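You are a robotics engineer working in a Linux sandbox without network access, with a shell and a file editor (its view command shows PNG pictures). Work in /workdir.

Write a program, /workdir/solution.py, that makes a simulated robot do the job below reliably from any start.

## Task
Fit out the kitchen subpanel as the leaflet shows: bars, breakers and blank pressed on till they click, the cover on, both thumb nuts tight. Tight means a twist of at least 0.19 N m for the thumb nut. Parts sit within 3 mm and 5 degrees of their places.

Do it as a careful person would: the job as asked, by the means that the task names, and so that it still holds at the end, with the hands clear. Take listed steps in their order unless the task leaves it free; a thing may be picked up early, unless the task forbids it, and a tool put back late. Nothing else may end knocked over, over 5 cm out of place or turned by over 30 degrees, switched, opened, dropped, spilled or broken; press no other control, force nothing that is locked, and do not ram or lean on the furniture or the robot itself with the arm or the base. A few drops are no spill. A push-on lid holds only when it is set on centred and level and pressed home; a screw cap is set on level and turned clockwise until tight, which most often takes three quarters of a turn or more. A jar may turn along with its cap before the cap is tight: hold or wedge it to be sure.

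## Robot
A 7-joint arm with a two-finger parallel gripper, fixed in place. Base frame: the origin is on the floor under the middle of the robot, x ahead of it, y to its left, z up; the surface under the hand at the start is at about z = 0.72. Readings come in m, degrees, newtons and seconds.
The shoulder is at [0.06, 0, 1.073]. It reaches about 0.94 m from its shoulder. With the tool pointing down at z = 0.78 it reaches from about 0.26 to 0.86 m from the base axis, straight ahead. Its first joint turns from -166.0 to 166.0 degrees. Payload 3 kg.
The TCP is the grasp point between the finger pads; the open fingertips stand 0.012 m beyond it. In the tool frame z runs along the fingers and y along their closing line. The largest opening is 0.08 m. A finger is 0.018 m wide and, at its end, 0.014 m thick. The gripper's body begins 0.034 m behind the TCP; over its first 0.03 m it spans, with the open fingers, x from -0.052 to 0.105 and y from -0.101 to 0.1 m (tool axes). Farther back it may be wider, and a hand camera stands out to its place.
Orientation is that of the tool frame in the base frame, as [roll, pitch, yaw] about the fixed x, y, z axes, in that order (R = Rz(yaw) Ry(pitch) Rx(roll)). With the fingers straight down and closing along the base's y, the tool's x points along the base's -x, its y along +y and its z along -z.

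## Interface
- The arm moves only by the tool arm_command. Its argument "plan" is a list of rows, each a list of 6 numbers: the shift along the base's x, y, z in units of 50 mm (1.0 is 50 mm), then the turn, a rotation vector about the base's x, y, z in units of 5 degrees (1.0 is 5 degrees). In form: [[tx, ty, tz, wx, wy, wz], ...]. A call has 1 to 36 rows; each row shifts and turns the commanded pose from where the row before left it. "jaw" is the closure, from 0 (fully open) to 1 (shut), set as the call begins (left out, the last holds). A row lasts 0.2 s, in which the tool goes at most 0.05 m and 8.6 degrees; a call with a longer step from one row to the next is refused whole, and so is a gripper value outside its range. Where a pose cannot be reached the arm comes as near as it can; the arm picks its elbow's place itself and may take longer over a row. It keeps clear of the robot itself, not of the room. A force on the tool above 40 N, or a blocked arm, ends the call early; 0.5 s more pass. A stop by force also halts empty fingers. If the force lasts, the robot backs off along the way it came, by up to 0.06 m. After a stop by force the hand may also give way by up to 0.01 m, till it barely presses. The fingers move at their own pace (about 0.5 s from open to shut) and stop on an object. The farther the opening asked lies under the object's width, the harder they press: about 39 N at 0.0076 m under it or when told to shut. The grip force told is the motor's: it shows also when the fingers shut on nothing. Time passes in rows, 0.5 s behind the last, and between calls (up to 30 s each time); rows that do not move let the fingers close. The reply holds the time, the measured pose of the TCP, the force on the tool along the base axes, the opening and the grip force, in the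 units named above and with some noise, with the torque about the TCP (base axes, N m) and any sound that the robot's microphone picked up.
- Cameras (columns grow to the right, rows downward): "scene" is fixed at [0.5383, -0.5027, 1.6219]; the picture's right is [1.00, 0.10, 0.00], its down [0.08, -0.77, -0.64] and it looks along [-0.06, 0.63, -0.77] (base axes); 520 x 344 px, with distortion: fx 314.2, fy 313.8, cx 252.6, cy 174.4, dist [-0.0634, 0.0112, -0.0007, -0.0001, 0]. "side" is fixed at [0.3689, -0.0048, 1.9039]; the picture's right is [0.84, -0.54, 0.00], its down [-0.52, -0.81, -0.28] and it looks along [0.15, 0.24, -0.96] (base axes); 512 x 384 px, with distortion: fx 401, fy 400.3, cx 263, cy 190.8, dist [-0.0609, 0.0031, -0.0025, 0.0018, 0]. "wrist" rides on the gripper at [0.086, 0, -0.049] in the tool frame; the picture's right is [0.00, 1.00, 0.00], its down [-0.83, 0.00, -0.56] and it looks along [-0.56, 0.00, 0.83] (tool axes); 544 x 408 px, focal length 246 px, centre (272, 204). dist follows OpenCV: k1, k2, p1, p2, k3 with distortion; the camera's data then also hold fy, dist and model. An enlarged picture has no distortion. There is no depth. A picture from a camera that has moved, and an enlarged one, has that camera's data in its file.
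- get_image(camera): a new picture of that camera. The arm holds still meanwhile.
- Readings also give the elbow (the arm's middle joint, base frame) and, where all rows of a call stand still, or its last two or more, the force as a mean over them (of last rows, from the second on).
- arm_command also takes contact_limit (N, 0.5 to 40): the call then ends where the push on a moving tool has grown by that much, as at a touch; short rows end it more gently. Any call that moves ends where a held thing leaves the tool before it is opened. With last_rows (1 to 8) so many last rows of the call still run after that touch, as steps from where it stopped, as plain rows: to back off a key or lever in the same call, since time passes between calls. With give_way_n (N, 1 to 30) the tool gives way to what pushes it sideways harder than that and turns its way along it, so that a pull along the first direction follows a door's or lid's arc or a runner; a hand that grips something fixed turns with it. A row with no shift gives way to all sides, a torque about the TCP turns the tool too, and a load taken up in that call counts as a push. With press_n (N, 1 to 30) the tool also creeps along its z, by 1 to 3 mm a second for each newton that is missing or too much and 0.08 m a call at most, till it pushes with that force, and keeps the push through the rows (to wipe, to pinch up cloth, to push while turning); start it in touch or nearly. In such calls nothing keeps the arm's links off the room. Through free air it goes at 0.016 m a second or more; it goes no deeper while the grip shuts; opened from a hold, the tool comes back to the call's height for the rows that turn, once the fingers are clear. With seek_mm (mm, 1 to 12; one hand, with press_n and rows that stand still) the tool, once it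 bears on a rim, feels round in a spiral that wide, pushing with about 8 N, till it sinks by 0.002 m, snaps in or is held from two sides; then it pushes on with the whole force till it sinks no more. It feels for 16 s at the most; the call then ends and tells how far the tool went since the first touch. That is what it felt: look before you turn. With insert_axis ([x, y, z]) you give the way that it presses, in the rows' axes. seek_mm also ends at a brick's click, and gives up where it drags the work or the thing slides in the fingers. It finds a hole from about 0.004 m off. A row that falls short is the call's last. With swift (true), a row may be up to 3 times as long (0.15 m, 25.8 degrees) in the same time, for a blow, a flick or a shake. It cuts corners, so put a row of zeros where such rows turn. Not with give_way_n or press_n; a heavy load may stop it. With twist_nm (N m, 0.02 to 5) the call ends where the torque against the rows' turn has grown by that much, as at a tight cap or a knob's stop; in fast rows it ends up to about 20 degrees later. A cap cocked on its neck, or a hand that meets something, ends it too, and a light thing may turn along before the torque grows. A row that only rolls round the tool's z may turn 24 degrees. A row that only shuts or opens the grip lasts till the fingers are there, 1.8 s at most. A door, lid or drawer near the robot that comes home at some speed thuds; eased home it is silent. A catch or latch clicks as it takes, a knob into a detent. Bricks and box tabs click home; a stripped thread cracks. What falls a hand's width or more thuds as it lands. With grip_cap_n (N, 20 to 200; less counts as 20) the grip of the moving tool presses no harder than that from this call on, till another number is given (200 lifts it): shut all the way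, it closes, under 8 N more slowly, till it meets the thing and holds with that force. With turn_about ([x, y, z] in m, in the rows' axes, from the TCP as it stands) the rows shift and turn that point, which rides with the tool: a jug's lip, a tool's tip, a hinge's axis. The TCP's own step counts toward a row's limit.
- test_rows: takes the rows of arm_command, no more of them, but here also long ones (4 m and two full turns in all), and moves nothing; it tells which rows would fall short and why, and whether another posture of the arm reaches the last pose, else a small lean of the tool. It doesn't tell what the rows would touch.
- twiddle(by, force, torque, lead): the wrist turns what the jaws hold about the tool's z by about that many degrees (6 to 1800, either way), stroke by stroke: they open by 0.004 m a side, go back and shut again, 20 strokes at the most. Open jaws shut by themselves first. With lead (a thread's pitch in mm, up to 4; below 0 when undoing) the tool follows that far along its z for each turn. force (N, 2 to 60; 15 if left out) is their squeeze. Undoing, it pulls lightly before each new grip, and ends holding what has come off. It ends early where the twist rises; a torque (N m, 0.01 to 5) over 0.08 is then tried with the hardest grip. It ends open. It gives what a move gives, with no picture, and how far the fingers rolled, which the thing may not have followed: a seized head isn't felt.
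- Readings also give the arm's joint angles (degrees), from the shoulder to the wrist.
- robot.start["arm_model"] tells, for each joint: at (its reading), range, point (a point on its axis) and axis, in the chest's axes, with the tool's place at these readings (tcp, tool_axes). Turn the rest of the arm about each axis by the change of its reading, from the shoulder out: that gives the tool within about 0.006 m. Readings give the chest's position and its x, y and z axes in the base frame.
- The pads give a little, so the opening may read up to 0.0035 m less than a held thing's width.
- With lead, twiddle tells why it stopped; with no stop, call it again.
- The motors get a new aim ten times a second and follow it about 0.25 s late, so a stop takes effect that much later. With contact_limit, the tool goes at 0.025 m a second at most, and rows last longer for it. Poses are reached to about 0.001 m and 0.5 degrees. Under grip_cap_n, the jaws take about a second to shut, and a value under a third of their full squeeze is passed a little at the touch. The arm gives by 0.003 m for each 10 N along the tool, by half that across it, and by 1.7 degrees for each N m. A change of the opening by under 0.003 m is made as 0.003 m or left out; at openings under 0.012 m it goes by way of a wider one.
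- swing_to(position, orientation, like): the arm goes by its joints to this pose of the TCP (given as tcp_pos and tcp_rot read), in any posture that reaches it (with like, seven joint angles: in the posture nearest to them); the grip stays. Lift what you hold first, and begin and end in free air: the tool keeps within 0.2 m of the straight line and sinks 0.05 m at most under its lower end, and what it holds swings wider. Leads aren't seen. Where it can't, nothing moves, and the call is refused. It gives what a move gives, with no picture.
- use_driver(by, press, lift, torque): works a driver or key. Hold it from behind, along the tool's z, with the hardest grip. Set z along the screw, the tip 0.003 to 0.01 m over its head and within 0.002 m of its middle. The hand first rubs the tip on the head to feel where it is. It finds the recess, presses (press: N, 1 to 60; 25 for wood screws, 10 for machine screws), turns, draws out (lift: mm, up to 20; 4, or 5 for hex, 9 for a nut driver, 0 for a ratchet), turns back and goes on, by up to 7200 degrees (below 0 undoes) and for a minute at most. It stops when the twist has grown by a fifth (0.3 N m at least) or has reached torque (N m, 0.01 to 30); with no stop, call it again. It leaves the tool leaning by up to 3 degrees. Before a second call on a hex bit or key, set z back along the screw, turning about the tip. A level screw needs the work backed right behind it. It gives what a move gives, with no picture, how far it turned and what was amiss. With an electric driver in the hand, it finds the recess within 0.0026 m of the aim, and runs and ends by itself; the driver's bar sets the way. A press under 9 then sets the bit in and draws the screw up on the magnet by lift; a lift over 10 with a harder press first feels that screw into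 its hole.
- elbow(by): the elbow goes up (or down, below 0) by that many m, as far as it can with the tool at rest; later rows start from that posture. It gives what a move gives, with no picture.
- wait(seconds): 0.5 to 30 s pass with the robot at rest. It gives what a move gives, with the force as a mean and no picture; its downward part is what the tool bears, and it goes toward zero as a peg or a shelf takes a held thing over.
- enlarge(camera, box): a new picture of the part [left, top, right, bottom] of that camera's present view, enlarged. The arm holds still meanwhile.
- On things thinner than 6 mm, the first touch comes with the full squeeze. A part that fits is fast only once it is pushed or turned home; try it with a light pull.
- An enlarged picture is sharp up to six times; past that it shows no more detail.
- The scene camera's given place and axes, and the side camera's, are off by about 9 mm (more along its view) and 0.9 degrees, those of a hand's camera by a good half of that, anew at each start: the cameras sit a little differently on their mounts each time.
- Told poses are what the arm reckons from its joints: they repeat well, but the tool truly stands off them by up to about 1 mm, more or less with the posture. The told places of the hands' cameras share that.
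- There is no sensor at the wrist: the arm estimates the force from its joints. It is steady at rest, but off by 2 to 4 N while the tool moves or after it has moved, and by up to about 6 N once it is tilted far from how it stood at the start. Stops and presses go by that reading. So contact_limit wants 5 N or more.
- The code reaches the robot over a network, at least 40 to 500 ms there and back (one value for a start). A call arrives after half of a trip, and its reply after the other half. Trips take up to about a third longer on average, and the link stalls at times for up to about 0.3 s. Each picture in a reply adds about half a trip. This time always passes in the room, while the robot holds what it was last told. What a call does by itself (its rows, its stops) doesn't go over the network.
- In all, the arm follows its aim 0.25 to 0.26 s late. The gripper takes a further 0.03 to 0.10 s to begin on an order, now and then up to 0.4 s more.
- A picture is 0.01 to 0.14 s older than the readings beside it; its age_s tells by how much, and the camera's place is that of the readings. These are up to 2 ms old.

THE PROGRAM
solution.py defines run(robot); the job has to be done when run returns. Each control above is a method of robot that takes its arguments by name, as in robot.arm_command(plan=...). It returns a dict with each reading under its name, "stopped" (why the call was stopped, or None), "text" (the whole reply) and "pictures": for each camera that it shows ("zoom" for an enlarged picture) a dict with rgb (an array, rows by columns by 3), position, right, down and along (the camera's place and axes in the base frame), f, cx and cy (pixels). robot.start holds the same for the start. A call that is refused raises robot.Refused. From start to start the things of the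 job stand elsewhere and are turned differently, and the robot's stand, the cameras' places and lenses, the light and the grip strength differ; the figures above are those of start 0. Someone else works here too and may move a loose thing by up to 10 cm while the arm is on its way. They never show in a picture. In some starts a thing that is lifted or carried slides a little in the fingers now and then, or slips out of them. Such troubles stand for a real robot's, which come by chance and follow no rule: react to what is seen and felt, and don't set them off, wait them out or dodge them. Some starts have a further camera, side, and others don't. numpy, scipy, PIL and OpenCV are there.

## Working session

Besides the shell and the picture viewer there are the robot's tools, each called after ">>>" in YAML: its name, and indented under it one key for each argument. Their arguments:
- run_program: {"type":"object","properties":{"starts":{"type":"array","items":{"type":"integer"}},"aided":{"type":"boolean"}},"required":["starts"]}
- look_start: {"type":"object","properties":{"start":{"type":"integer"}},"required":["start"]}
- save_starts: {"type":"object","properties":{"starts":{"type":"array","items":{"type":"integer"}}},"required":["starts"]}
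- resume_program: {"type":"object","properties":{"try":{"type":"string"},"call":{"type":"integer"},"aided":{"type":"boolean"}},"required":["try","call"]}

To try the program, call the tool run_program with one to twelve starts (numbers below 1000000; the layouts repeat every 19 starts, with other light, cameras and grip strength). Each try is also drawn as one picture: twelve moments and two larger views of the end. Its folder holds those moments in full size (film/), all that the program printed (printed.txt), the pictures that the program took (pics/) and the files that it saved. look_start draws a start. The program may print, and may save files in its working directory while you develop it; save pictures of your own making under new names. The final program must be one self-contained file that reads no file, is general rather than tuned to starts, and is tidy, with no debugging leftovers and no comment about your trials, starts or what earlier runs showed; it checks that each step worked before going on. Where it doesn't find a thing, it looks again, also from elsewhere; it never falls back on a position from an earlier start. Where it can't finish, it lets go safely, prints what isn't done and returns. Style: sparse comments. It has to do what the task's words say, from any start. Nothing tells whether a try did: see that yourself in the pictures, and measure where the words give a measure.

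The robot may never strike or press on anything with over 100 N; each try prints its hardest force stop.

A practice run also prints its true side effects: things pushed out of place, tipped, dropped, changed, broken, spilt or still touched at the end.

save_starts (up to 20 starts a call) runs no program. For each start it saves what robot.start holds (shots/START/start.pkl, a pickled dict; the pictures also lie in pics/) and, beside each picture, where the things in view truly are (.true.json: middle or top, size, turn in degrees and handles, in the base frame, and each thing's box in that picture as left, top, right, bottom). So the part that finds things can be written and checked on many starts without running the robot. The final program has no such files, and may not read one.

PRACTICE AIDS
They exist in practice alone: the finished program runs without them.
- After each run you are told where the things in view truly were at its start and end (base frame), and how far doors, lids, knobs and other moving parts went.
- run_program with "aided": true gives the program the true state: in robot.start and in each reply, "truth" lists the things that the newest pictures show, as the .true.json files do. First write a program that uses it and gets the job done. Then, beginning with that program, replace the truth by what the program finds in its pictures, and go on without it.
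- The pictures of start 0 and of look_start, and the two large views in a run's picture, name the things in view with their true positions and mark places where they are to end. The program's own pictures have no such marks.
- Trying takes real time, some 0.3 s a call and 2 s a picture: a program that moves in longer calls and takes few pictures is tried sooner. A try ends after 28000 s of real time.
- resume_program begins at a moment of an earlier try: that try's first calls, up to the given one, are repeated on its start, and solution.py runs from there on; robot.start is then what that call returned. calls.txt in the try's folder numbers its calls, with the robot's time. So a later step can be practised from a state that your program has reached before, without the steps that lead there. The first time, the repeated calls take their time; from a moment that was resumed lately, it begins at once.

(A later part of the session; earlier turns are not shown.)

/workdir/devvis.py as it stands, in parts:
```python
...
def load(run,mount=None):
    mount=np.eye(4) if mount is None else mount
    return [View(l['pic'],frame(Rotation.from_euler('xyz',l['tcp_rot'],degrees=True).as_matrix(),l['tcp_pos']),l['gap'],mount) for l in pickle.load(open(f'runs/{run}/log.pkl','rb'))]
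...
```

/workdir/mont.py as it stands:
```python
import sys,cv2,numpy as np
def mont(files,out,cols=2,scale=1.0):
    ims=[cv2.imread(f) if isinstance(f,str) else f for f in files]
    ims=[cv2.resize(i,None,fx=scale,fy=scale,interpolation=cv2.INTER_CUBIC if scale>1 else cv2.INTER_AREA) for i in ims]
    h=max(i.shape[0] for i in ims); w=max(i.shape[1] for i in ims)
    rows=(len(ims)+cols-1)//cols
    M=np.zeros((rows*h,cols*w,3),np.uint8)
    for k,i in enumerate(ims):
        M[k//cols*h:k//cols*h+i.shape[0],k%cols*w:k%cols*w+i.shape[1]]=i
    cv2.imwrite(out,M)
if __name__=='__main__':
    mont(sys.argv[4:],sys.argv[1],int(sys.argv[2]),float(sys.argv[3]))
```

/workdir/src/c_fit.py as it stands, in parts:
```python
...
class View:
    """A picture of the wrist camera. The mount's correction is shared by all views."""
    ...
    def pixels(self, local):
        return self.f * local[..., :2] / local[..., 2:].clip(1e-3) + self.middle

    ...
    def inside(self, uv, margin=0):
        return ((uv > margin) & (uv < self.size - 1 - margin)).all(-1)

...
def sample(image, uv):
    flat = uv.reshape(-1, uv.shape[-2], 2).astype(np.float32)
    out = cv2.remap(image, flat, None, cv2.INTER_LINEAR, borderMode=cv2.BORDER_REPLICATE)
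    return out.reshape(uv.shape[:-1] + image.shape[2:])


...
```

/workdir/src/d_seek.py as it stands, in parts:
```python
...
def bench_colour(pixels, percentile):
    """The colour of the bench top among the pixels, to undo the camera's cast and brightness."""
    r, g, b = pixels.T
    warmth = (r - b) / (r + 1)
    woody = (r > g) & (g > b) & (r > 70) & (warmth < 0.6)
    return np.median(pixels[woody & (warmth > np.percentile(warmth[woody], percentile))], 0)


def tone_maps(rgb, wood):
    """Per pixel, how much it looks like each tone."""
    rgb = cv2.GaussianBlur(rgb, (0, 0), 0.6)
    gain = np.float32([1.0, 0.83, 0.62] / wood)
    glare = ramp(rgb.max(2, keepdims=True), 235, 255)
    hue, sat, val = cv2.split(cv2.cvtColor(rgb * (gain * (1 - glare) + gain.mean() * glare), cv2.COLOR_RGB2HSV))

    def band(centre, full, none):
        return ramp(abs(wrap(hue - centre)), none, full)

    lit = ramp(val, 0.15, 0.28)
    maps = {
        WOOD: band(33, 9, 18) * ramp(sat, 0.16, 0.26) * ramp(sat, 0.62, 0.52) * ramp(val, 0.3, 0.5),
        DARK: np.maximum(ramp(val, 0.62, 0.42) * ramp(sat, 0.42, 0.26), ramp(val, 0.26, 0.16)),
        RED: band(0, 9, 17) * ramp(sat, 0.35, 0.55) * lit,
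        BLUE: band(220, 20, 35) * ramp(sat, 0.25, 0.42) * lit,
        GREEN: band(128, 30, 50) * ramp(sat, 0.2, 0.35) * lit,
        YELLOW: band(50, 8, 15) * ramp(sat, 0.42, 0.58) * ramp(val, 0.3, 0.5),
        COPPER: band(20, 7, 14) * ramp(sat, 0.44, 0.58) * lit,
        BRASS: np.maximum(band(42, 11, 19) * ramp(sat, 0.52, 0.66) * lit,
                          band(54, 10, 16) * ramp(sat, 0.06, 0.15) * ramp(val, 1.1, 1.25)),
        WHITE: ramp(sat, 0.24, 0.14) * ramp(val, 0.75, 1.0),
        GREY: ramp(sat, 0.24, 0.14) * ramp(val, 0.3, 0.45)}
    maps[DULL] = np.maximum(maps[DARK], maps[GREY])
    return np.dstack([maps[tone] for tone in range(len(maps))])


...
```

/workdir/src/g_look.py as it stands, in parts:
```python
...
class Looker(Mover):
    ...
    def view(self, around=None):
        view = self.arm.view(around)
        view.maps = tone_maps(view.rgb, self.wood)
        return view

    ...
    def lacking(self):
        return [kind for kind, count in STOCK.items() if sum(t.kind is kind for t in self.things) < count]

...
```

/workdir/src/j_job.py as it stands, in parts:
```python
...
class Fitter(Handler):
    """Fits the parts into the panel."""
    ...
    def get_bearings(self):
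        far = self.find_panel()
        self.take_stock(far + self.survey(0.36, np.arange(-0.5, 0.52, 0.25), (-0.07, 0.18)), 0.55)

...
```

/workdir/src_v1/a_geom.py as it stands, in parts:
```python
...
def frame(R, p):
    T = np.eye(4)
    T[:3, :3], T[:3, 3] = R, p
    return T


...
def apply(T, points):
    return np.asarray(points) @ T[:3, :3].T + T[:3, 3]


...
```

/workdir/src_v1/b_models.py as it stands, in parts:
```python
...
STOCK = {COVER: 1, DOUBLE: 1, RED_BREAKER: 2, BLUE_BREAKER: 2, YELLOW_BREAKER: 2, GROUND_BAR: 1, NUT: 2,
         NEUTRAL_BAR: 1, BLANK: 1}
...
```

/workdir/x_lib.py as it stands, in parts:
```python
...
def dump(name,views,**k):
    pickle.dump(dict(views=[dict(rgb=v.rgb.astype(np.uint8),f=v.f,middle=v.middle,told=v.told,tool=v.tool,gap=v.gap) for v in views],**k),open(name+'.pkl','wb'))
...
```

View /workdir/runs/027_start8/film.png

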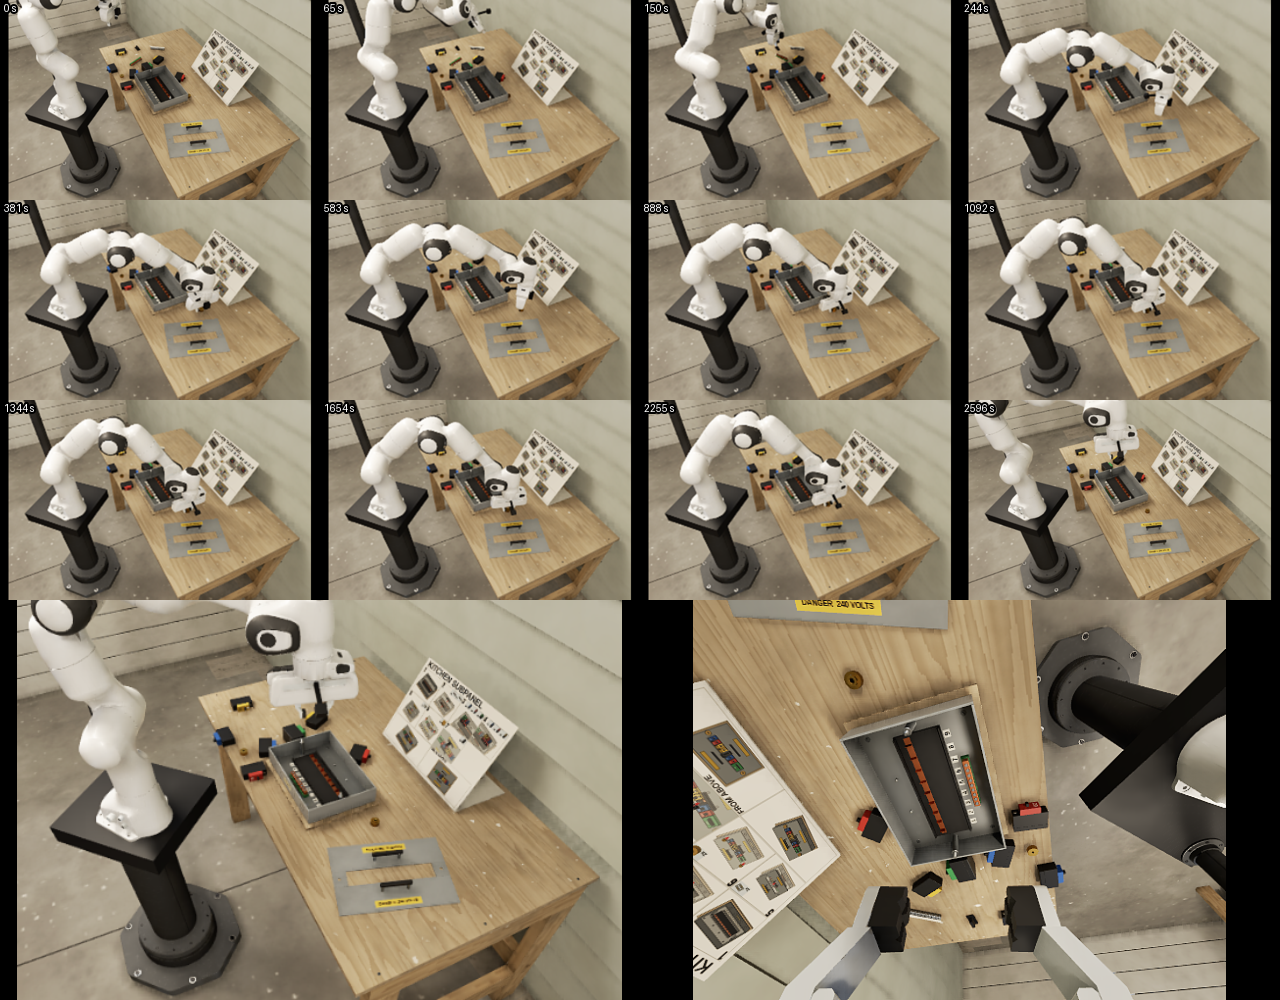

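```bash
cd /workdir && for s in 0 2 3 4 5 6 7 9 11; do echo == $s $(wc -l < runs/027_start$s/log.txt) $(ls runs/027_start$s/pics | wc -l) $(stat -c %y runs/027_start$s/log.txt | cut -c12-19); cat runs/027_start$s/printed.txt | tail -3; tail -1 runs/027_start$s/log.txt | cut -c1-200; done; head -1 runs/027_start8/trace.txt; stat -c %y runs/027_start{1,8,10}/log.txt; nproc; free -g; df -h /workdir | tail -1; du -sh runs
```

```text
== 0 56 56 03:12:31
(56, 'get_image', {'camera': 'wrist'}, {'t': None, 'tcp_pos': None, 'tcp_rot': None, 'joint angles': None, 'wrist_force': None, 'wrist_torque': None, 'finger_gap': None, 'stopped': None}, [])
== 2 50 54 03:12:33
(50, 'get_image', {'camera': 'wrist'}, {'t': None, 'tcp_pos': None, 'tcp_rot': None, 'joint angles': None, 'wrist_force': None, 'wrist_torque': None, 'finger_gap': None, 'stopped': None}, [])
== 3 58 54 03:12:16
(58, 'get_image', {'camera': 'wrist'}, {'t': None, 'tcp_pos': None, 'tcp_rot': None, 'joint angles': None, 'wrist_force': None, 'wrist_torque': None, 'finger_gap': None, 'stopped': None}, [])
== 4 52 54 03:11:42
(52, 'get_image', {'camera': 'wrist'}, {'t': None, 'tcp_pos': None, 'tcp_rot': None, 'joint angles': None, 'wrist_force': None, 'wrist_torque': None, 'finger_gap': None, 'stopped': None}, [])
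== 5 57 54 03:12:15
(57, 'get_image', {'camera': 'wrist'}, {'t': None, 'tcp_pos': None, 'tcp_rot': None, 'joint angles': None, 'wrist_force': None, 'wrist_torque': None, 'finger_gap': None, 'stopped': None}, [])
== 6 55 56 03:12:02
(55, 'get_image', {'camera': 'wrist'}, {'t': None, 'tcp_pos': None, 'tcp_rot': None, 'joint angles': None, 'wrist_force': None, 'wrist_torque': None, 'finger_gap': None, 'stopped': None}, [])
== 7 54 56 03:12:11
(54, 'get_image', {'camera': 'wrist'}, {'t': None, 'tcp_pos': None, 'tcp_rot': None, 'joint angles': None, 'wrist_force': None, 'wrist_torque': None, 'finger_gap': None, 'stopped': None}, [])
== 9 56 56 03:12:00
(56, 'get_image', {'camera': 'wrist'}, {'t': None, 'tcp_pos': None, 'tcp_rot': None, 'joint angles': None, 'wrist_force': None, 'wrist_torque': None, 'finger_gap': None, 'stopped': None}, [])
== 11 57 54 03:11:44
(57, 'get_image', {'camera': 'wrist'}, {'t': None, 'tcp_pos': None, 'tcp_rot': None, 'joint angles': None, 'wrist_force': None, 'wrist_torque': None, 'finger_gap': None, 'stopped': None}, [])
stock ['lea [ 77. 400.] rest0', 'cov [402.  17.] rest0', 'dou [-223.   16.] rest2', 'red [-54. 173.] rest2', 'red [-122. -175.] rest2', 'blu [-222.  -86.] rest2', 'blu [-343. -214.] rest2', 'yel [-303.  119.] rest2', 'yel [-504.  -87.] rest2', 'gro [-353.  -25.] rest1', 'thu [-239. -171.] rest0', 'thu [118. 138.] rest0', 'neu [459. 139.] rest1', 'bla [-510.   48.] rest0'] lacking []
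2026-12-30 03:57:10.123980742 +0000
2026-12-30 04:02:02.975991446 +0000
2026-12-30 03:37:59.967938705 +0000
2
               total        used        free      shared  buff/cache   available
Mem:               3           0           3           0           0           3
Swap:              0           0           0
/dev/vda        252G  2.9G   79G   4% /
1.4G	runs
```

```bash
dmesg 2>/dev/null | grep -i -E "oom|killed" | tail -12 | cut -c1-200; free -m
```

```text
               total        used        free      shared  buff/cache   available
Mem:            3984         317        3718          13         145        3666
Swap:              0           0           0
```

```bash
cd /workdir && cat > rl.py <<'E'
import sys,numpy as np
np.set_printoptions(suppress=True,linewidth=200,precision=3)
def log(run): return {r[0]:r for r in (eval(l.replace('np.float64','')) for l in open(f'/workdir/runs/{run}/log.txt'))}
if __name__=='__main__':
    L=log(sys.argv[1])
    for n in range(int(sys.argv[2]),int(sys.argv[3])+1):
        if n in L:
            _,k,a,r,h=L[n]
            if r['t'] is None: print(n,k); continue
            print(n,k[:5],{x:y for x,y in a.items() if x not in('position','orientation','like')},'t',r['t'],r['tcp_pos'],r['tcp_rot'],np.round(r['joint angles']).astype(int).tolist() if len(sys.argv)>4 else '','F',r['wrist_force'],'Mz',r['wrist_torque'][2],'gap',r['finger_gap'],(r['stopped'] or '')[:70],h or '')
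E
python3 - <<'E'
from rl import *
L=log('027_start1')
for a,b in ((671,709),(710,757),(758,768),(904,930),(931,957),(958,984),(985,1011),(1012,1038),(1039,1070)):
    print(a,' '.join(f"{L[n][3]['wrist_torque'][2]:.2f}" for n in range(a,b+1)))
print([L[n][3]['tcp_rot'][2] for n in range(671,709)])
print([L[n][3]['finger_gap'] for n in range(671,757)])
print([L[n][3]['tcp_rot'][2] for n in range(1039,1071)])
E
python3 rl.py 027_start1 586 612; python3 rl.py 027_start1 786 792;  python3 rl.py 027_start10 97 101 q
```

```text
671 0.03 0.00 0.00 0.01 0.00 0.00 -0.06 0.17 0.26 0.13 0.20 0.19 0.15 0.14 0.15 0.13 -0.04 -0.01 -0.08 -0.16 0.26 0.23 0.34 0.28 0.18 0.24 0.23 0.48 0.17 0.16 0.27 0.54 0.20 0.29 0.20 0.40 0.19 0.30 0.11
710 -0.04 -0.03 -0.03 -0.03 -0.03 -0.03 0.11 0.48 0.20 0.21 0.23 0.48 0.33 0.24 0.18 0.36 0.28 0.29 0.16 0.34 0.18 0.25 0.20 0.39 0.21 0.18 0.19 0.41 0.29 0.27 0.20 0.39 0.21 0.14 0.13 0.26 0.22 0.15 0.12 0.11 0.04 -0.02 -0.10 -0.10 -0.11 -0.19 -0.24 0.09
758 0.08 0.09 0.10 0.09 0.10 0.09 0.20 0.56 0.38 0.41 0.45
904 0.01 0.00 0.01 0.01 0.01 0.01 0.02 -0.04 -0.06 -0.04 -0.02 0.01 0.02 -0.03 -0.10 -0.03 0.03 0.11 0.02 0.05 -0.09 -0.04 -0.08 -0.09 -0.04 -0.08 -0.19
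931 -0.15 -0.14 -0.14 -0.14 -0.14 -0.14 -0.15 -0.16 -0.06 -0.02 -0.07 -0.06 -0.06 -0.14 -0.15 -0.12 -0.12 -0.08 -0.01 0.01 0.03 -0.02 0.09 0.05 -0.03 0.01 0.05
958 -0.06 -0.06 -0.06 -0.06 -0.06 -0.06 -0.07 -0.20 -0.16 -0.29 -0.24 -0.20 -0.10 -0.09 -0.08 -0.08 -0.13 -0.18 -0.07 -0.16 -0.21 -0.15 -0.09 -0.06 -0.05 0.04 0.06
985 0.03 0.02 0.02 0.02 0.02 0.02 0.01 -0.06 0.01 -0.08 -0.04 -0.01 -0.06 -0.06 -0.11 -0.14 -0.14 -0.07 -0.16 -0.14 -0.16 -0.20 -0.15 -0.12 -0.08 -0.04 -0.08
1012 -0.07 -0.09 -0.08 -0.08 -0.09 -0.08 -0.11 -0.05 -0.07 -0.07 -0.10 -0.08 -0.17 -0.24 -0.32 -0.24 -0.30 -0.30 -0.25 -0.21 -0.17 -0.25 -0.22 -0.20 -0.22 -0.24 -0.14
1039 -0.07 -0.05 -0.05 -0.05 -0.05 -0.05 -0.04 -0.09 0.02 0.06 0.10 0.19 0.18 0.18 0.21 0.01 0.12 0.12 0.11 0.16 0.32 0.08 0.00 0.02 0.33 0.08 0.17 0.12 0.51 0.20 0.30 0.16
[-69.6, -69.6, -69.6, -69.6, -69.6, -69.6, -69.5, -71.1, -73.2, -75.1, -77.2, -79.5, -81.4, -83.6, -85.7, -87.6, -89.6, -91.7, -93.9, -95.8, -97.3, -99.1, -101.2, -101.6, -101.6, -101.7, -103.1, -105.0, -105.3, -105.4, -105.4, -106.9, -107.3, -107.3, -107.4, -108.7, -109.1, -109.2]
[0.0321, 0.0321, 0.0321, 0.0321, 0.0321, 0.0321, 0.0259, 0.0259, 0.0262, 0.0262, 0.0262, 0.0262, 0.0259, 0.0259, 0.0257, 0.0257, 0.0254, 0.0251, 0.0248, 0.0246, 0.0243, 0.0243, 0.0243, 0.0243, 0.0243, 0.0243, 0.0243, 0.0243, 0.0243, 0.0243, 0.0243, 0.0243, 0.0243, 0.0243, 0.0243, 0.0243, 0.0243, 0.0243, 0.0243, 0.0324, 0.0324, 0.0324, 0.0324, 0.0324, 0.0324, 0.0251, 0.0254, 0.0254, 0.0254, 0.0254, 0.0254, 0.0254, 0.0254, 0.0254, 0.0257, 0.0257, 0.0257, 0.0257, 0.0257, 0.0257, 0.0257, 0.0257, 0.0259, 0.0259, 0.0259, 0.0259, 0.0259, 0.0259, 0.0259, 0.0259, 0.0259, 0.0259, 0.0259, 0.0259, 0.0262, 0.0262, 0.0262, 0.0262, 0.0259, 0.0259, 0.0259, 0.0257, 0.0254, 0.0251, 0.0248, 0.0246]
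[-69.8, -69.9, -69.9, -69.9, -69.9, -69.9, -69.8, -71.9, -73.7, -75.6, -77.6, -79.6, -81.6, -83.4, -85.6, -85.8, -85.8, -85.8, -87.3, -89.3, -91.2, -91.5, -91.6, -91.6, -93.1, -93.5, -93.6, -93.6, -95.2, -95.6, -95.6, -95.6]
586 arm_c {'plan': 17, 'contact_limit': 6} t 1267.5 [0.5206, 0.1874, 0.8191] [-180.0, -0.7, -75.3]  F [1.2, -0.1, -0.8] Mz 0.12 gap 0.0259 stopped in row 15: the force on the tool changed by as much as was ask 
587 arm_c {'plan': 6, 'press_n': 8, 'insert_axis': [0, 0, -1], 'seek_mm': 4} t 1273.3 [0.5202, 0.1867, 0.8168] [179.5, -0.9, -75.2]  F [-0.1, -0.7, -1.1] Mz -0.01 gap 0.0259 stopped in row 6: it sank and bears again, or is held from two sides;  
588 arm_c {'plan': 1} t 1274.7 [0.5202, 0.1867, 0.8168] [179.5, -0.9, -75.2]  F [-0.1, -0.5, -1.8] Mz -0.01 gap 0.0259  
589 enlarge
590 arm_c {'plan': 5} t 1277.9 [0.5197, 0.1868, 0.8167] [179.7, -1.0, -105.4]  F [-2.4, -2.2, 5.5] Mz -0.22 gap 0.0259  
591 arm_c {'plan': 4, 'jaw': 0.6} t 1280.5 [0.5201, 0.1866, 0.8138] [-180.0, 0.1, -89.9]  F [0.9, -0.4, 0.0] Mz -0.08 gap 0.0319  
592 enlarge
593 arm_c {'plan': 6, 'jaw': 0.6} t 1284.4 [0.5201, 0.1878, 0.8143] [-180.0, -0.1, -44.7]  F [2.5, 0.7, -0.4] Mz -0.18 gap 0.0319  
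594 arm_c {'plan': 11, 'twist_nm': 0.25, 'jaw': 1.0} t 1287.7 [0.5198, 0.1874, 0.8142] [180.0, 0.0, -79.9]  F [-1.5, 0.5, 0.2] Mz 0.09 gap 0.0259 stopped in row 7: the torque grew by the amount asked; the commanded p 
595 arm_c {'plan': 4, 'jaw': 0.6} t 1290.0 [0.52, 0.1877, 0.8151] [180.0, 0.0, -90.5]  F [0.6, -0.1, -0.1] Mz -0.03 gap 0.0319  
596 enlarge
597 arm_c {'plan': 4, 'jaw': 0.6} t 1293.2 [0.5199, 0.1876, 0.8149] [180.0, 0.0, -90.3]  F [0.5, 0.0, 0.0] Mz -0.03 gap 0.0319  
598 enlarge
599 arm_c {'plan': 6, 'jaw': 0.6} t 1296.9 [0.52, 0.188, 0.815] [179.9, -0.2, -45.2]  F [0.2, -0.3, -0.5] Mz -0.05 gap 0.0319  
600 arm_c {'plan': 11, 'twist_nm': 0.25, 'jaw': 1.0} t 1299.5 [0.5199, 0.188, 0.8146] [-180.0, -0.2, -68.7]  F [0.3, -0.5, 0.9] Mz 0.28 gap 0.0262 stopped in row 7: the torque grew by the amount asked; the commanded p 
601 arm_c {'plan': 5, 'jaw': 0.6} t 1301.9 [0.5199, 0.1879, 0.8145] [179.9, -0.1, -90.4]  F [-0.6, -0.3, 0.5] Mz -0.01 gap 0.0321  
602 enlarge
603 arm_c {'plan': 4, 'jaw': 0.6} t 1305.2 [0.5199, 0.1877, 0.8144] [179.9, -0.2, -90.1]  F [-0.6, -0.3, 0.5] Mz -0.01 gap 0.0321  
604 enlarge
605 arm_c {'plan': 6, 'jaw': 0.6} t 1308.9 [0.5201, 0.1876, 0.8146] [179.9, 0.0, -45.0]  F [0.7, -0.2, -0.1] Mz 0.09 gap 0.0321  
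606 arm_c {'plan': 11, 'twist_nm': 0.25, 'jaw': 1.0} t 1312.4 [0.5198, 0.1877, 0.8145] [179.9, 0.0, -135.3]  F [1.4, 1.6, 1.6] Mz 0.1 gap 0.0243  
607 arm_c {'plan': 8, 'jaw': 0.6} t 1315.4 [0.52, 0.1881, 0.8146] [179.8, -0.1, -44.7]  F [-0.3, -0.2, 0.6] Mz -0.02 gap 0.0324  
608 arm_c {'plan': 11, 'twist_nm': 0.25, 'jaw': 1.0} t 1319.5 [0.52, 0.1878, 0.8144] [179.9, -0.1, -135.4]  F [1.9, -1.7, 1.9] Mz 0.04 gap 0.0243  
609 arm_c {'plan': 8, 'jaw': 0.6} t 1322.3 [0.5205, 0.1878, 0.8143] [179.7, -0.1, -44.8]  F [-0.1, 0.9, -0.1] Mz 0.1 gap 0.0324  
610 arm_c {'plan': 11, 'twist_nm': 0.25, 'jaw': 1.0} t 1325.9 [0.5198, 0.1879, 0.8141] [179.8, -0.1, -135.0]  F [0.5, -0.8, -0.5] Mz -0.21 gap 0.0243  
611 arm_c {'plan': 8, 'jaw': 0.6} t 1329.0 [0.5197, 0.1881, 0.8141] [179.6, -0.1, -44.8]  F [0.4, -1.0, -0.3] Mz 0.03 gap 0.0324  
612 arm_c {'plan': 11, 'twist_nm': 0.25, 'jaw': 1.0} t 1332.9 [0.5201, 0.1881, 0.8138] [179.7, 0.0, -135.3]  F [0.1, -0.8, 1.0] Mz 0.0 gap 0.0243  
786 enlarge
787 arm_c {'plan': 2} t 1694.2 [0.5201, -0.0868, 0.8356] [-179.9, -0.3, -75.1]  F [1.4, -0.7, -1.5] Mz -0.2 gap 0.0259  
788 arm_c {'plan': 17, 'contact_limit': 6} t 1698.3 [0.5201, -0.0881, 0.8164] [-180.0, -0.3, -75.1]  F [1.9, -2.3, -4.2] Mz -0.16 gap 0.0257 stopped in row 15: the force on the tool changed by as much as was ask 
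789 enlarge
790 arm_c {'plan': 4} t 1701.4 [0.5198, -0.0869, 0.8907] [-179.9, -0.3, -75.1]  F [2.2, -1.8, -1.8] Mz -0.2 gap 0.0254  
791 swing {} t 1704.9 [0.5403, 0.325, 0.8549] [-179.6, -0.5, -50.0]  F [0.4, -0.8, 0.0] Mz -0.08 gap 0.0254  
792 arm_c {'plan': 3} t 1707.5 [0.5393, 0.3261, 0.7796] [-179.6, -0.5, -50.0]  F [0.9, -0.2, 1.0] Mz -0.21 gap 0.0254  
97 arm_c {'plan': 5} t 151.4 [0.3533, 0.2813, 0.7653] [179.8, -0.3, -45.1] [42, 20, 1, 152, -4, 8, -88] F [2.4, 1.7, -2.7] Mz 0.06 gap 0.0189 stopped in row 3: the force on the tool passed its limit at 64 N (the  
98 arm_c {'plan': 3} t 152.6 [0.3531, 0.2814, 0.7655] [-180.0, -0.3, -45.0] [42, 20, 1, 152, -4, 8, -88] F [2.6, 2.3, -0.7] Mz 0.08 gap 0.0186 stopped in row 2: the force on the tool passed its limit at 49 N (the  
99 arm_c {'plan': 4} t 154.2 [0.3526, 0.2806, 0.8408] [-179.8, -0.3, -45.1] [40, 5, 4, 155, -2, 20, -90] F [-0.6, 0.0, -1.0] Mz -0.2 gap 0.0192  
100 swing {} t 156.5 [0.1825, 0.4771, 0.8326] [178.0, -12.7, -6.9] [80, 17, -3, 137, -25, 29, -73] F [1.9, -1.0, 0.4] Mz 0.01 gap 0.0192  
```

```bash
cd /workdir && python3 rl.py 027_start10 88 99 q | cut -c1-330; python3 rl.py 027_start1 90 96 q| cut -c1-250;  python3 rl.py 027_start8 104 110 q| cut -c1-250; python3 rl.py 027_start1 780 790 | cut -c1-200; grep -c . runs/027_start1/calls.txt; grep -n "passed its limit" runs/027_start1/log.txt | cut -c1-100; ls runs/027_start10/pics | sed -n '1,5p;$p'; ls runs/027_start10/pics | wc -l
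```

```text
88 arm_c {'plan': 1} t 136.7 [0.3527, 0.2812, 0.8368] [-179.8, 0.1, -45.1] [42, 6, 2, 155, 0, 19, -91] F [0.1, 1.1, -1.1] Mz -0.05 gap 0.0112  
89 enlarge
90 arm_c {'plan': 3, 'contact_limit': 8} t 140.8 [0.3529, 0.2806, 0.7721] [180.0, -0.3, -45.1] [42, 18, 1, 153, -4, 9, -88] F [0.3, -0.1, 0.7] Mz 0.09 gap 0.0112  
91 enlarge
92 arm_c {'plan': 2} t 142.6 [0.3521, 0.2819, 0.7721] [179.8, -0.7, -45.1] [44, 19, 0, 153, -4, 9, -87] F [0.2, -0.4, -0.3] Mz -0.05 gap 0.0112  
93 arm_c {'plan': 12, 'contact_limit': 6} t 145.4 [0.3529, 0.2813, 0.7616] [179.8, -0.6, -45.1] [43, 21, 0, 152, -4, 7, -87] F [0.2, -0.1, 0.6] Mz 0.06 gap 0.0112 stopped in row 10: the force on the tool changed by as much as was ask 
94 arm_c {'plan': 6, 'press_n': 12, 'insert_axis': [0, 0, -1]} t 147.3 [0.3528, 0.2809, 0.7599] [179.8, -0.4, -45.1] [43, 21, 0, 152, -4, 7, -88] F [-2.3, -3.4, 11.7] Mz 0.14 gap 0.0112  ['heard: snap']
95 arm_c {'plan': 1} t 148.3 [0.3528, 0.2809, 0.7599] [179.8, -0.4, -45.1] [43, 21, 0, 152, -4, 7, -88] F [-0.5, -1.4, 3.5] Mz 0.11 gap 0.0112  
96 arm_c {'plan': 3, 'jaw': 0.755} t 150.3 [0.3531, 0.2812, 0.7598] [179.8, -0.3, -45.1] [42, 21, 1, 152, -4, 7, -88] F [1.7, 2.1, -0.6] Mz 0.1 gap 0.0189  
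97 arm_c {'plan': 5} t 151.4 [0.3533, 0.2813, 0.7653] [179.8, -0.3, -45.1] [42, 20, 1, 152, -4, 8, -88] F [2.4, 1.7, -2.7] Mz 0.06 gap 0.0189 stopped in row 3: the force on the tool passed its limit at 64 N (the  
98 arm_c {'plan': 3} t 152.6 [0.3531, 0.2814, 0.7655] [-180.0, -0.3, -45.0] [42, 20, 1, 152, -4, 8, -88] F [2.6, 2.3, -0.7] Mz 0.08 gap 0.0186 stopped in row 2: the force on the tool passed its limit at 49 N (the  
99 arm_c {'plan': 4} t 154.2 [0.3526, 0.2806, 0.8408] [-179.8, -0.3, -45.1] [40, 5, 4, 155, -2, 20, -90] F [-0.6, 0.0, -1.0] Mz -0.2 gap 0.0192  
90 arm_c {'plan': 2} t 224.1 [0.4484, 0.0502, 0.7707] [179.3, -0.8, -90.1] [8, 18, -1, 155, -4, 8, -79] F [-1.4, 0.9, -0.9] Mz 0.01 gap 0.0111  
91 arm_c {'plan': 12, 'contact_limit': 6} t 227.3 [0.4486, 0.0503, 0.7604] [179.3, -0.7, -90.1] [7, 20, 0, 154, -4, 7, -79] F [0.7, -0.1, 3.0] Mz -0.16 gap 0.0111 stopped in row 10: the force on the tool changed by as much as was ask 
92 arm_c {'plan': 6, 'press_n': 12, 'insert_axis': [0, 0, -1]} t 229.7 [0.4478, 0.0499, 0.7589] [179.4, -0.5, -90.1] [7, 20, 0, 154, -4, 6, -79] F [-5.2, -1.4, 12.8] Mz 0.0 gap 0.0111  ['heard: snap']
93 arm_c {'plan': 1} t 231.1 [0.4478, 0.0499, 0.7589] [179.4, -0.6, -90.1] [7, 20, 0, 154, -4, 6, -79] F [-2.5, -1.2, 2.0] Mz -0.05 gap 0.0111  
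94 arm_c {'plan': 3, 'jaw': 0.755} t 233.5 [0.4481, 0.0499, 0.7586] [179.4, -0.5, -90.1] [7, 20, 0, 154, -4, 6, -79] F [2.0, 0.0, -2.3] Mz -0.02 gap 0.0189  
95 arm_c {'plan': 5} t 235.7 [0.4478, 0.05, 0.8378] [179.4, -0.5, -90.1] [5, 4, 2, 157, -2, 20, -81] F [1.3, -2.0, -2.0] Mz -0.24 gap 0.0192  
96 swing {} t 238.3 [0.4355, 0.2209, 0.8313] [176.8, -14.1, -58.7] [37, 11, -4, 146, -28, 29, -64] F [-0.3, 0.1, -1.9] Mz -0.08 gap 0.0192  
104 arm_c {'plan': 2} t 172.3 [0.4229, 0.2825, 0.7713] [-179.3, -0.8, -45.1] [38, 23, 0, 144, -2, 13, -95] F [0.0, 0.2, 0.2] Mz -0.17 gap 0.0111  
105 arm_c {'plan': 12, 'contact_limit': 6} t 174.1 [0.4226, 0.2824, 0.7654] [-179.3, -0.7, -45.1] [38, 24, 0, 143, -2, 12, -95] F [-1.0, 0.8, -0.1] Mz -0.08 gap 0.0111 stopped in row 5: the force on the tool changed by as much as was aske 
106 arm_c {'plan': 6, 'press_n': 12, 'insert_axis': [0, 0, -1], 'seek_mm': 4} t 185.1 [0.4233, 0.2817, 0.7582] [-179.7, -0.4, -44.8] [36, 25, 1, 143, -4, 12, -94] F [-1.1, 2.0, 1.2] Mz -0.03 gap 0.0111 stopped in row 6: it sank and bears again, or is
107 arm_c {'plan': 1} t 186.1 [0.4233, 0.2817, 0.7582] [-179.7, -0.4, -44.8] [36, 25, 1, 143, -4, 12, -94] F [0.1, 1.3, 1.2] Mz -0.03 gap 0.0111  
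108 arm_c {'plan': 3, 'jaw': 0.755} t 187.6 [0.4238, 0.2822, 0.7582] [-179.8, -0.5, -44.8] [37, 25, 1, 142, -4, 12, -94] F [1.6, 2.6, 0.8] Mz -0.11 gap 0.0189  
109 arm_c {'plan': 5} t 189.4 [0.4225, 0.2819, 0.8381] [-179.7, -0.4, -44.8] [35, 12, 3, 146, -3, 23, -95] F [0.1, 0.5, 0.7] Mz -0.08 gap 0.0192  
110 swing {} t 192.9 [0.6174, 0.3689, 0.8383] [-179.9, -33.9, -30.2] [53, 38, -17, 106, -43, 33, -74] F [-0.4, -0.8, 0.6] Mz -0.03 gap 0.0192  
780 arm_c {'plan': 5} t 1682.8 [0.3221, 0.2355, 0.9441] [-179.9, 0.0, -0.3]  F [1.2, 0.3, -1.3] Mz -0.12 gap 0.0259  
781 swing {} t 1684.9 [0.4577, 0.1103, 0.9193] [179.9, 0.1, -37.6]  F [1.6, -1.2, 0.4] Mz 0.06 gap 0.0259  
782 swing {} t 1687.1 [0.5195, -0.0891, 0.8753] [-180.0, -0.1, -75.0]  F [0.2, -1.3, -1.3] Mz -0.06 gap 0.0259  
783 arm_c {'plan': 1} t 1688.5 [0.5196, -0.0882, 0.8501] [180.0, 0.1, -75.1]  F [-0.9, -1.1, 1.0] Mz -0.11 gap 0.0259  
784 enlarge
785 arm_c {'plan': 2, 'contact_limit': 8} t 1691.5 [0.5194, -0.0881, 0.8357] [-179.7, -0.8, -75.1]  F [1.6, -0.3, -1.4] Mz -0.12 gap 0.0259  
786 enlarge
787 arm_c {'plan': 2} t 1694.2 [0.5201, -0.0868, 0.8356] [-179.9, -0.3, -75.1]  F [1.4, -0.7, -1.5] Mz -0.2 gap 0.0259  
788 arm_c {'plan': 17, 'contact_limit': 6} t 1698.3 [0.5201, -0.0881, 0.8164] [-180.0, -0.3, -75.1]  F [1.9, -2.3, -4.2] Mz -0.16 gap 0.0257 stopped in row 15: the force on the tool changed by as much
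789 enlarge
790 arm_c {'plan': 4} t 1701.4 [0.5198, -0.0869, 0.8907] [-179.9, -0.3, -75.1]  F [2.2, -1.8, -1.8] Mz -0.2 gap 0.0254  
1097
464:(464, 'arm_command', {'plan': 6, 'press_n': 20, 'insert_axis': [0, 0, -1]}, {'t': 1017.1, 'tcp_p
000_scene.json
000_scene.png
000_side.json
000_side.png
000_wrist.json
648_wrist.png
292
```

View /workdir/runs/027_start10/film.png

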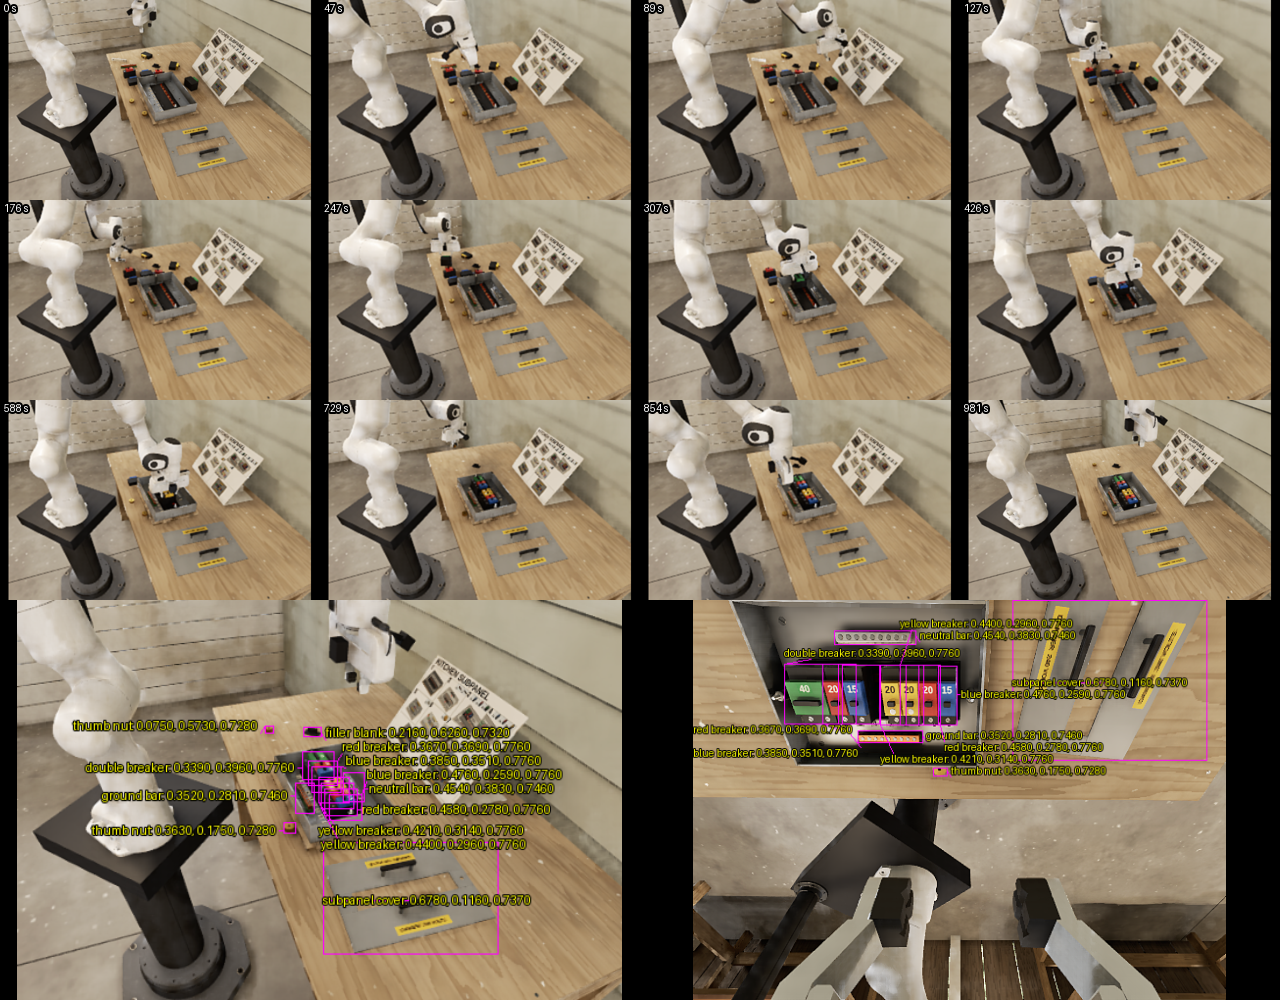

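```bash
cd /workdir && cat showp.py; ls runs/027_start10/pics/*.png | wc -l; grep -n -E "^(46[3-9]|47[0-3])\b" runs/027_start10/calls.txt | cut -c1-150; ls runs/027_start10/pics | grep png | awk -F_ '$1>=500 && $1<=530' | tr '\n' ' '
```

```text
exec(open('/workdir/devvis.py').read())
import sys
fs=sorted(f for f in glob.glob(f'/workdir/runs/{sys.argv[1]}/pics/*.png') if 'scene' not in f and 'side' not in f)
ims=[]
for i in eval(sys.argv[4]):
    im=cv2.resize(cv2.imread(fs[i]),(544,408)); cv2.putText(im,fs[i].split('/')[-1][:-4]+f' #{i%len(fs)}',(3,22),0,0.7,(0,255,255),2); ims.append(im)
mont(ims,'/workdir/v/a.png',int(sys.argv[2]),float(sys.argv[3])); print(len(fs))
146
463:463 744.4 s get_image
464:464 744.8 s enlarge
465:465 746.9 s arm_command
466:466 748.1 s arm_command
467:467 754.1 s swing_to
468:468 755.8 s arm_command
469:469 756.0 s get_image
470:470 757.5 s arm_command
471:471 759.1 s arm_command
472:472 762.1 s swing_to
473:473 765.1 s swing_to
507_zoom.png 516_wrist.png 517_zoom.png 522_wrist.png 527_wrist.png 528_zoom.png 
```

```bash
cd /workdir && python3 - <<'E'
import cv2,sys
sys.path.insert(0,'.')
from mont import mont
mont([cv2.resize(cv2.imread(f'runs/027_start10/pics/{n}.png'),(544,408)) for n in ('507_zoom','516_wrist','517_zoom','522_wrist')],'v/a.png',2,1)
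E
```

```text
(no output)
```

View /workdir/v/a.png

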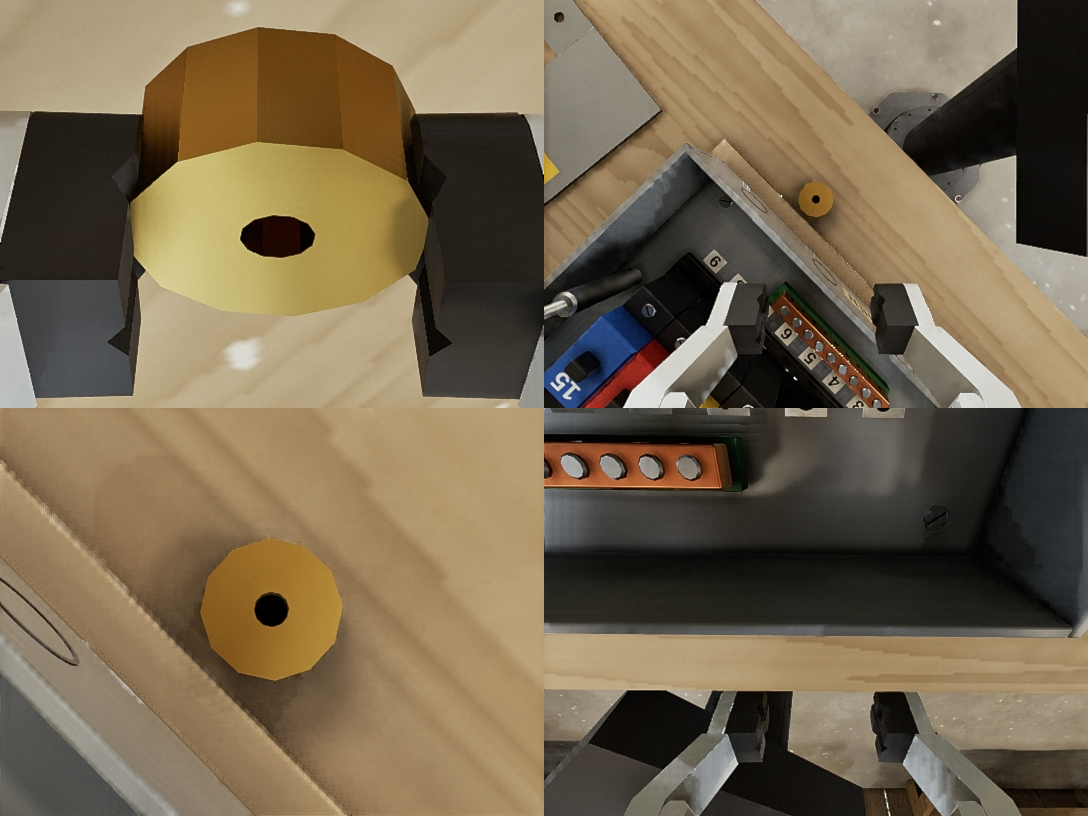

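```bash
cd /workdir
grep -n "\.rgb\|\.smooth\|\.maps" src/*.py devvis.py | cut -c1-170
```

```text
src/c_fit.py:9:        self.rgb = np.asarray(picture['rgb'], np.float32)
src/c_fit.py:10:        self.smooth = cv2.GaussianBlur(np.sqrt(self.rgb + 8) * 16, (0, 0), 0.8)
src/c_fit.py:15:        self.size = np.array(self.rgb.shape[1::-1])
src/c_fit.py:16:        self.maps = None
src/c_fit.py:82:        profile = sum(sample(view.smooth, grid + k * along[:, None]) for k in (-1.5, 0, 1.5)) / 3
src/d_seek.py:47:    return view.maps[row, column, tones], view.inside(uv)
src/d_seek.py:88:    tone = cv2.resize(view.maps[..., kind.tone], None, fx=1 / shrink, fy=1 / shrink, interpolation=cv2.INTER_AREA)
src/g_look.py:10:        view.maps = tone_maps(view.rgb, self.wood)
src/g_look.py:23:        self.wood = bench_colour(np.vstack([v.rgb.reshape(-1, 3) for v in views]), 60)
src/g_look.py:25:            view.maps = tone_maps(view.rgb, self.wood)
src/g_look.py:81:            pixels.append(view.rgb[row, column])
src/g_look.py:84:            view.maps = tone_maps(view.rgb, self.wood)
devvis.py:11:    m=v.maps[...,:10]*[.8,1,1,1,1,1.02,1,1,1.05,.9]; o=PAL[m.argmax(2)]; o[m.max(2)<0.4]=(0,160,160); return o[:,:,::-1].copy()
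devvis.py:13:    im=cv2.resize(v.rgb.astype(np.uint8)[:,:,::-1],None,fx=s,fy=s,interpolation=cv2.INTER_CUBIC)
devvis.py:22:    v=View.__new__(View); v.rgb=d['rgb'].astype(np.float32); v.smooth=cv2.GaussianBlur(np.sqrt(v.rgb+8)*16,(0,0),0.8)
devvis.py:23:    v.f,v.middle,v.told,v.tool,v.gap=d['f'],d['middle'],d['told'],d['tool'],d['gap']; v.mount=mount; v.size=np.array(v.rgb.shape[1::-1]); v.maps=None; return
devvis.py:26:    for v in V: v.maps=tone_maps(v.rgb,d['wood'])
devvis.py:28:def bgr(v): return v.rgb.astype(np.uint8)[:,:,::-1].copy()
devvis.py:62:        uv=v.project(pts); ok=v.inside(uv,2); px.append(v.rgb[uv[ok,1].astype(int),uv[ok,0].astype(int)])
```

```bash
cd /workdir && cp -r src src_v2 && python3 - <<'E'
import re
def sub(p,a,b,c=1):
    s=open(p).read(); assert s.count(a)>=1,(p,a); open(p,'w').write(s.replace(a,b) if c==0 else s.replace(a,b,c))
sub('src/c_fit.py',"""        self.rgb = np.asarray(picture['rgb'], np.float32)
        self.smooth = cv2.GaussianBlur(np.sqrt(self.rgb + 8) * 16, (0, 0), 0.8)
""","""        self.rgb = np.asarray(picture['rgb'], np.uint8)
        self.smooth = cv2.GaussianBlur(np.sqrt(self.rgb + np.float32(8)) * 2048, (0, 0), 0.8).astype(np.uint16)
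""")
sub('src/c_fit.py',"for k in (-1.5, 0, 1.5)) / 3","for k in (-1.5, 0, 1.5)) / (3 * 128)")
sub('src/c_fit.py',"return out.reshape(uv.shape[:-1] + image.shape[2:])","return out.reshape(uv.shape[:-1] + image.shape[2:]).astype(np.float32)")
sub('src/d_seek.py',"    r, g, b = pixels.T\n","    r, g, b = pixels.T.astype(np.float32)\n")
sub('src/d_seek.py','''"""Per pixel, how much it looks like each tone."""
    rgb = cv2.GaussianBlur(rgb, (0, 0), 0.6)''','''"""Per pixel, how much (0 to 255) it looks like each tone."""
    rgb = cv2.GaussianBlur(rgb.astype(np.float32), (0, 0), 0.6)''')
sub('src/d_seek.py',"return np.dstack([maps[tone] for tone in range(len(maps))])","return np.dstack([(maps[tone] * 255).astype(np.uint8) for tone in range(len(maps))])")
sub('src/d_seek.py',"return view.maps[row, column, tones], view.inside(uv)","return view.maps[row, column, tones] / 255, view.inside(uv)")
sub('src/d_seek.py',"tone = cv2.resize(view.maps[..., kind.tone], None,","tone = cv2.resize(view.maps[..., kind.tone] / np.float32(255), None,")
sub('src/g_look.py',"np.vstack([v.rgb.reshape(-1, 3) for v in views])","np.vstack([v.rgb[::3, ::3].reshape(-1, 3) for v in views])")
sub('devvis.py',"m=v.maps[...,:10]*[","m=v.maps[...,:10]/255*[")
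sub('devvis.py',"v.rgb=d['rgb'].astype(np.float32); v.smooth=cv2.GaussianBlur(np.sqrt(v.rgb+8)*16,(0,0),0.8)","v.rgb=d['rgb']; v.smooth=cv2.GaussianBlur(np.sqrt(v.rgb+np.float32(8))*2048,(0,0),0.8).astype(np.uint16)")
E
cat runs/027_start10/pics/517_zoom.json | tr -d ' \n' | cut -c1-500; echo
cat > replay.py <<'E'
exec(open('/workdir/devvis.py').read())
import rl
def picture(f):
    d=json.load(open(f[:-3]+'json')); d['rgb']=cv2.imread(f)[:,:,::-1].copy(); return d
def pics(run): return sorted((f for f in glob.glob(f'/workdir/runs/{run}/pics/*.png') if 'scene' not in f and 'side' not in f and '/000_' not in f),key=lambda f:int(f.split('/')[-1].split('_')[0]))
class Replay:
    class Refused(Exception): pass
    def __init__(s,run,start):
        s.start=pickle.load(open(f'/workdir/shots/{start}/start.pkl','rb')); s.L=rl.log(run); s.P=pics(run); s.n=0; s.k=0
    def __getattr__(s,name):
        def f(**a):
            s.n+=1; _,k,_,r,h=s.L[s.n]; assert k==name,(s.n,k,name)
            if k in('get_image','enlarge'): s.k+=1; return {'pictures':{'wrist' if k=='get_image' else 'zoom':picture(s.P[s.k-1])}}
            return dict(r,text='\n'.join(h))
        return f
def views_by_call(run,mount,wood):
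    L=rl.log(run); P=iter(pics(run)); out={}; last=None
    for n in sorted(L):
        _,k,_,r,h=L[n]
        if k in('get_image','enlarge'): out[n]=(next(P),last)
        else: last=r
    def get(n):
        f,r=out[n]; v=View(picture(f),frame(Rotation.from_euler('xyz',r['tcp_rot'],degrees=True).as_matrix(),r['tcp_pos']),r['finger_gap'],mount); v.maps=tone_maps(v.rgb,wood); return v
    return get,sorted(out)
E
cat > t_stock.py <<'E'
exec(open('/workdir/replay.py').read())
import sys,resource
for s in eval(sys.argv[1]):
    t0=time.process_time(); j=Fitter(Replay(f'027_start{s}',s)); scores=[]
    _p=polish
    def polish2(*a):
        r=_p(*a); scores.append((a[1].name,r[0],r[1])); return r
    globals()['polish']=polish2
    try: j.get_bearings()
    except (AssertionError,KeyError) as e: print(s,'replay broke',e)
    globals()['polish']=_p
    tr=json.load(open(f'shots/{s}/pics/000_scene.true.json')); tr=tr if isinstance(tr,list) else tr.get('things',tr)
    truth=[(t['name'],np.array(t['middle'])) for t in tr if 'middle' in t]
    o=[]
    for n,sc,T in scores:
        k=[k for k in STOCK if k.name==n][0]; c=apply(T,k.shape.centre); d=min([np.linalg.norm((c-p)[:2]) for m,p in truth if n in m]+[9])
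        o.append(f'{n[:3]} {sc:.2f}'+(f'(off {d*1e3:.0f})' if d>.006 else ''))
    print(s,f'{time.process_time()-t0:.0f}s {resource.getrusage(0).ru_maxrss//1024}MB',' '.join(o),'lack',[k.name for k in j.lacking()],flush=True)
    pickle.dump(dict(panel=j.panel,mount=j.arm.mount,wood=j.wood,things=[(t.kind.name,t.pose) for t in j.things]),open(f'lay/{s}.pkl','wb'))
E
ls shots shots/8 shots/8/pics | head -50 | tr '\n' ' '; head -c 600 shots/8/pics/000_scene.true.json
```

```text
{"position":[0.3617,0.1742,0.9275],"right":[-1.0,-0.0006,-0.0015],"down":[-0.0007,1.0,0.0055],"along":[0.0015,0.0055,-1.0],"f":983.0,"cx":272.0,"cy":220.0,"age_s":0.032}

shots: 0 1 10 11 12 13 14 15 16 17 18 2 3 4 5 6 7 8 9  shots/8: pics start.pkl  shots/8/pics: 000_scene.json 000_scene.png 000_scene.true.json 000_side.json 000_side.png 000_side.true.json 000_wrist.json 000_wrist.png 000_wrist.true.json {"time_s": 0.0, "things": [{"name": "subpanel cover", "centre": [0.769, 0.061, 0.737], "size": [0.31, 0.22, 0.035], "yaw": 27.0, "tilt": 0, "foot_top_z": [0.72, 0.755], "box": [266, 203, 382, 272]}, {"name": "neutral bar", "centre": [0.294, 0.776, 0.728], "size": [0.11, 0.016, 0.021], "yaw": 11.0, "tilt": 99, "foot_top_z": [0.718, 0.737], "box": [244, 79, 269, 87]}, {"name": "ground bar", "centre": [0.207, 0.564, 0.728], "size": [0.11, 0.016, 0.021], "yaw": 70.0, "tilt": 99, "foot_top_z": [0.718, 0.737], "box": [208, 97, 229, 113]}, {"name": "double breaker", "centre": [0.327, 0.501, 0.745], "
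```

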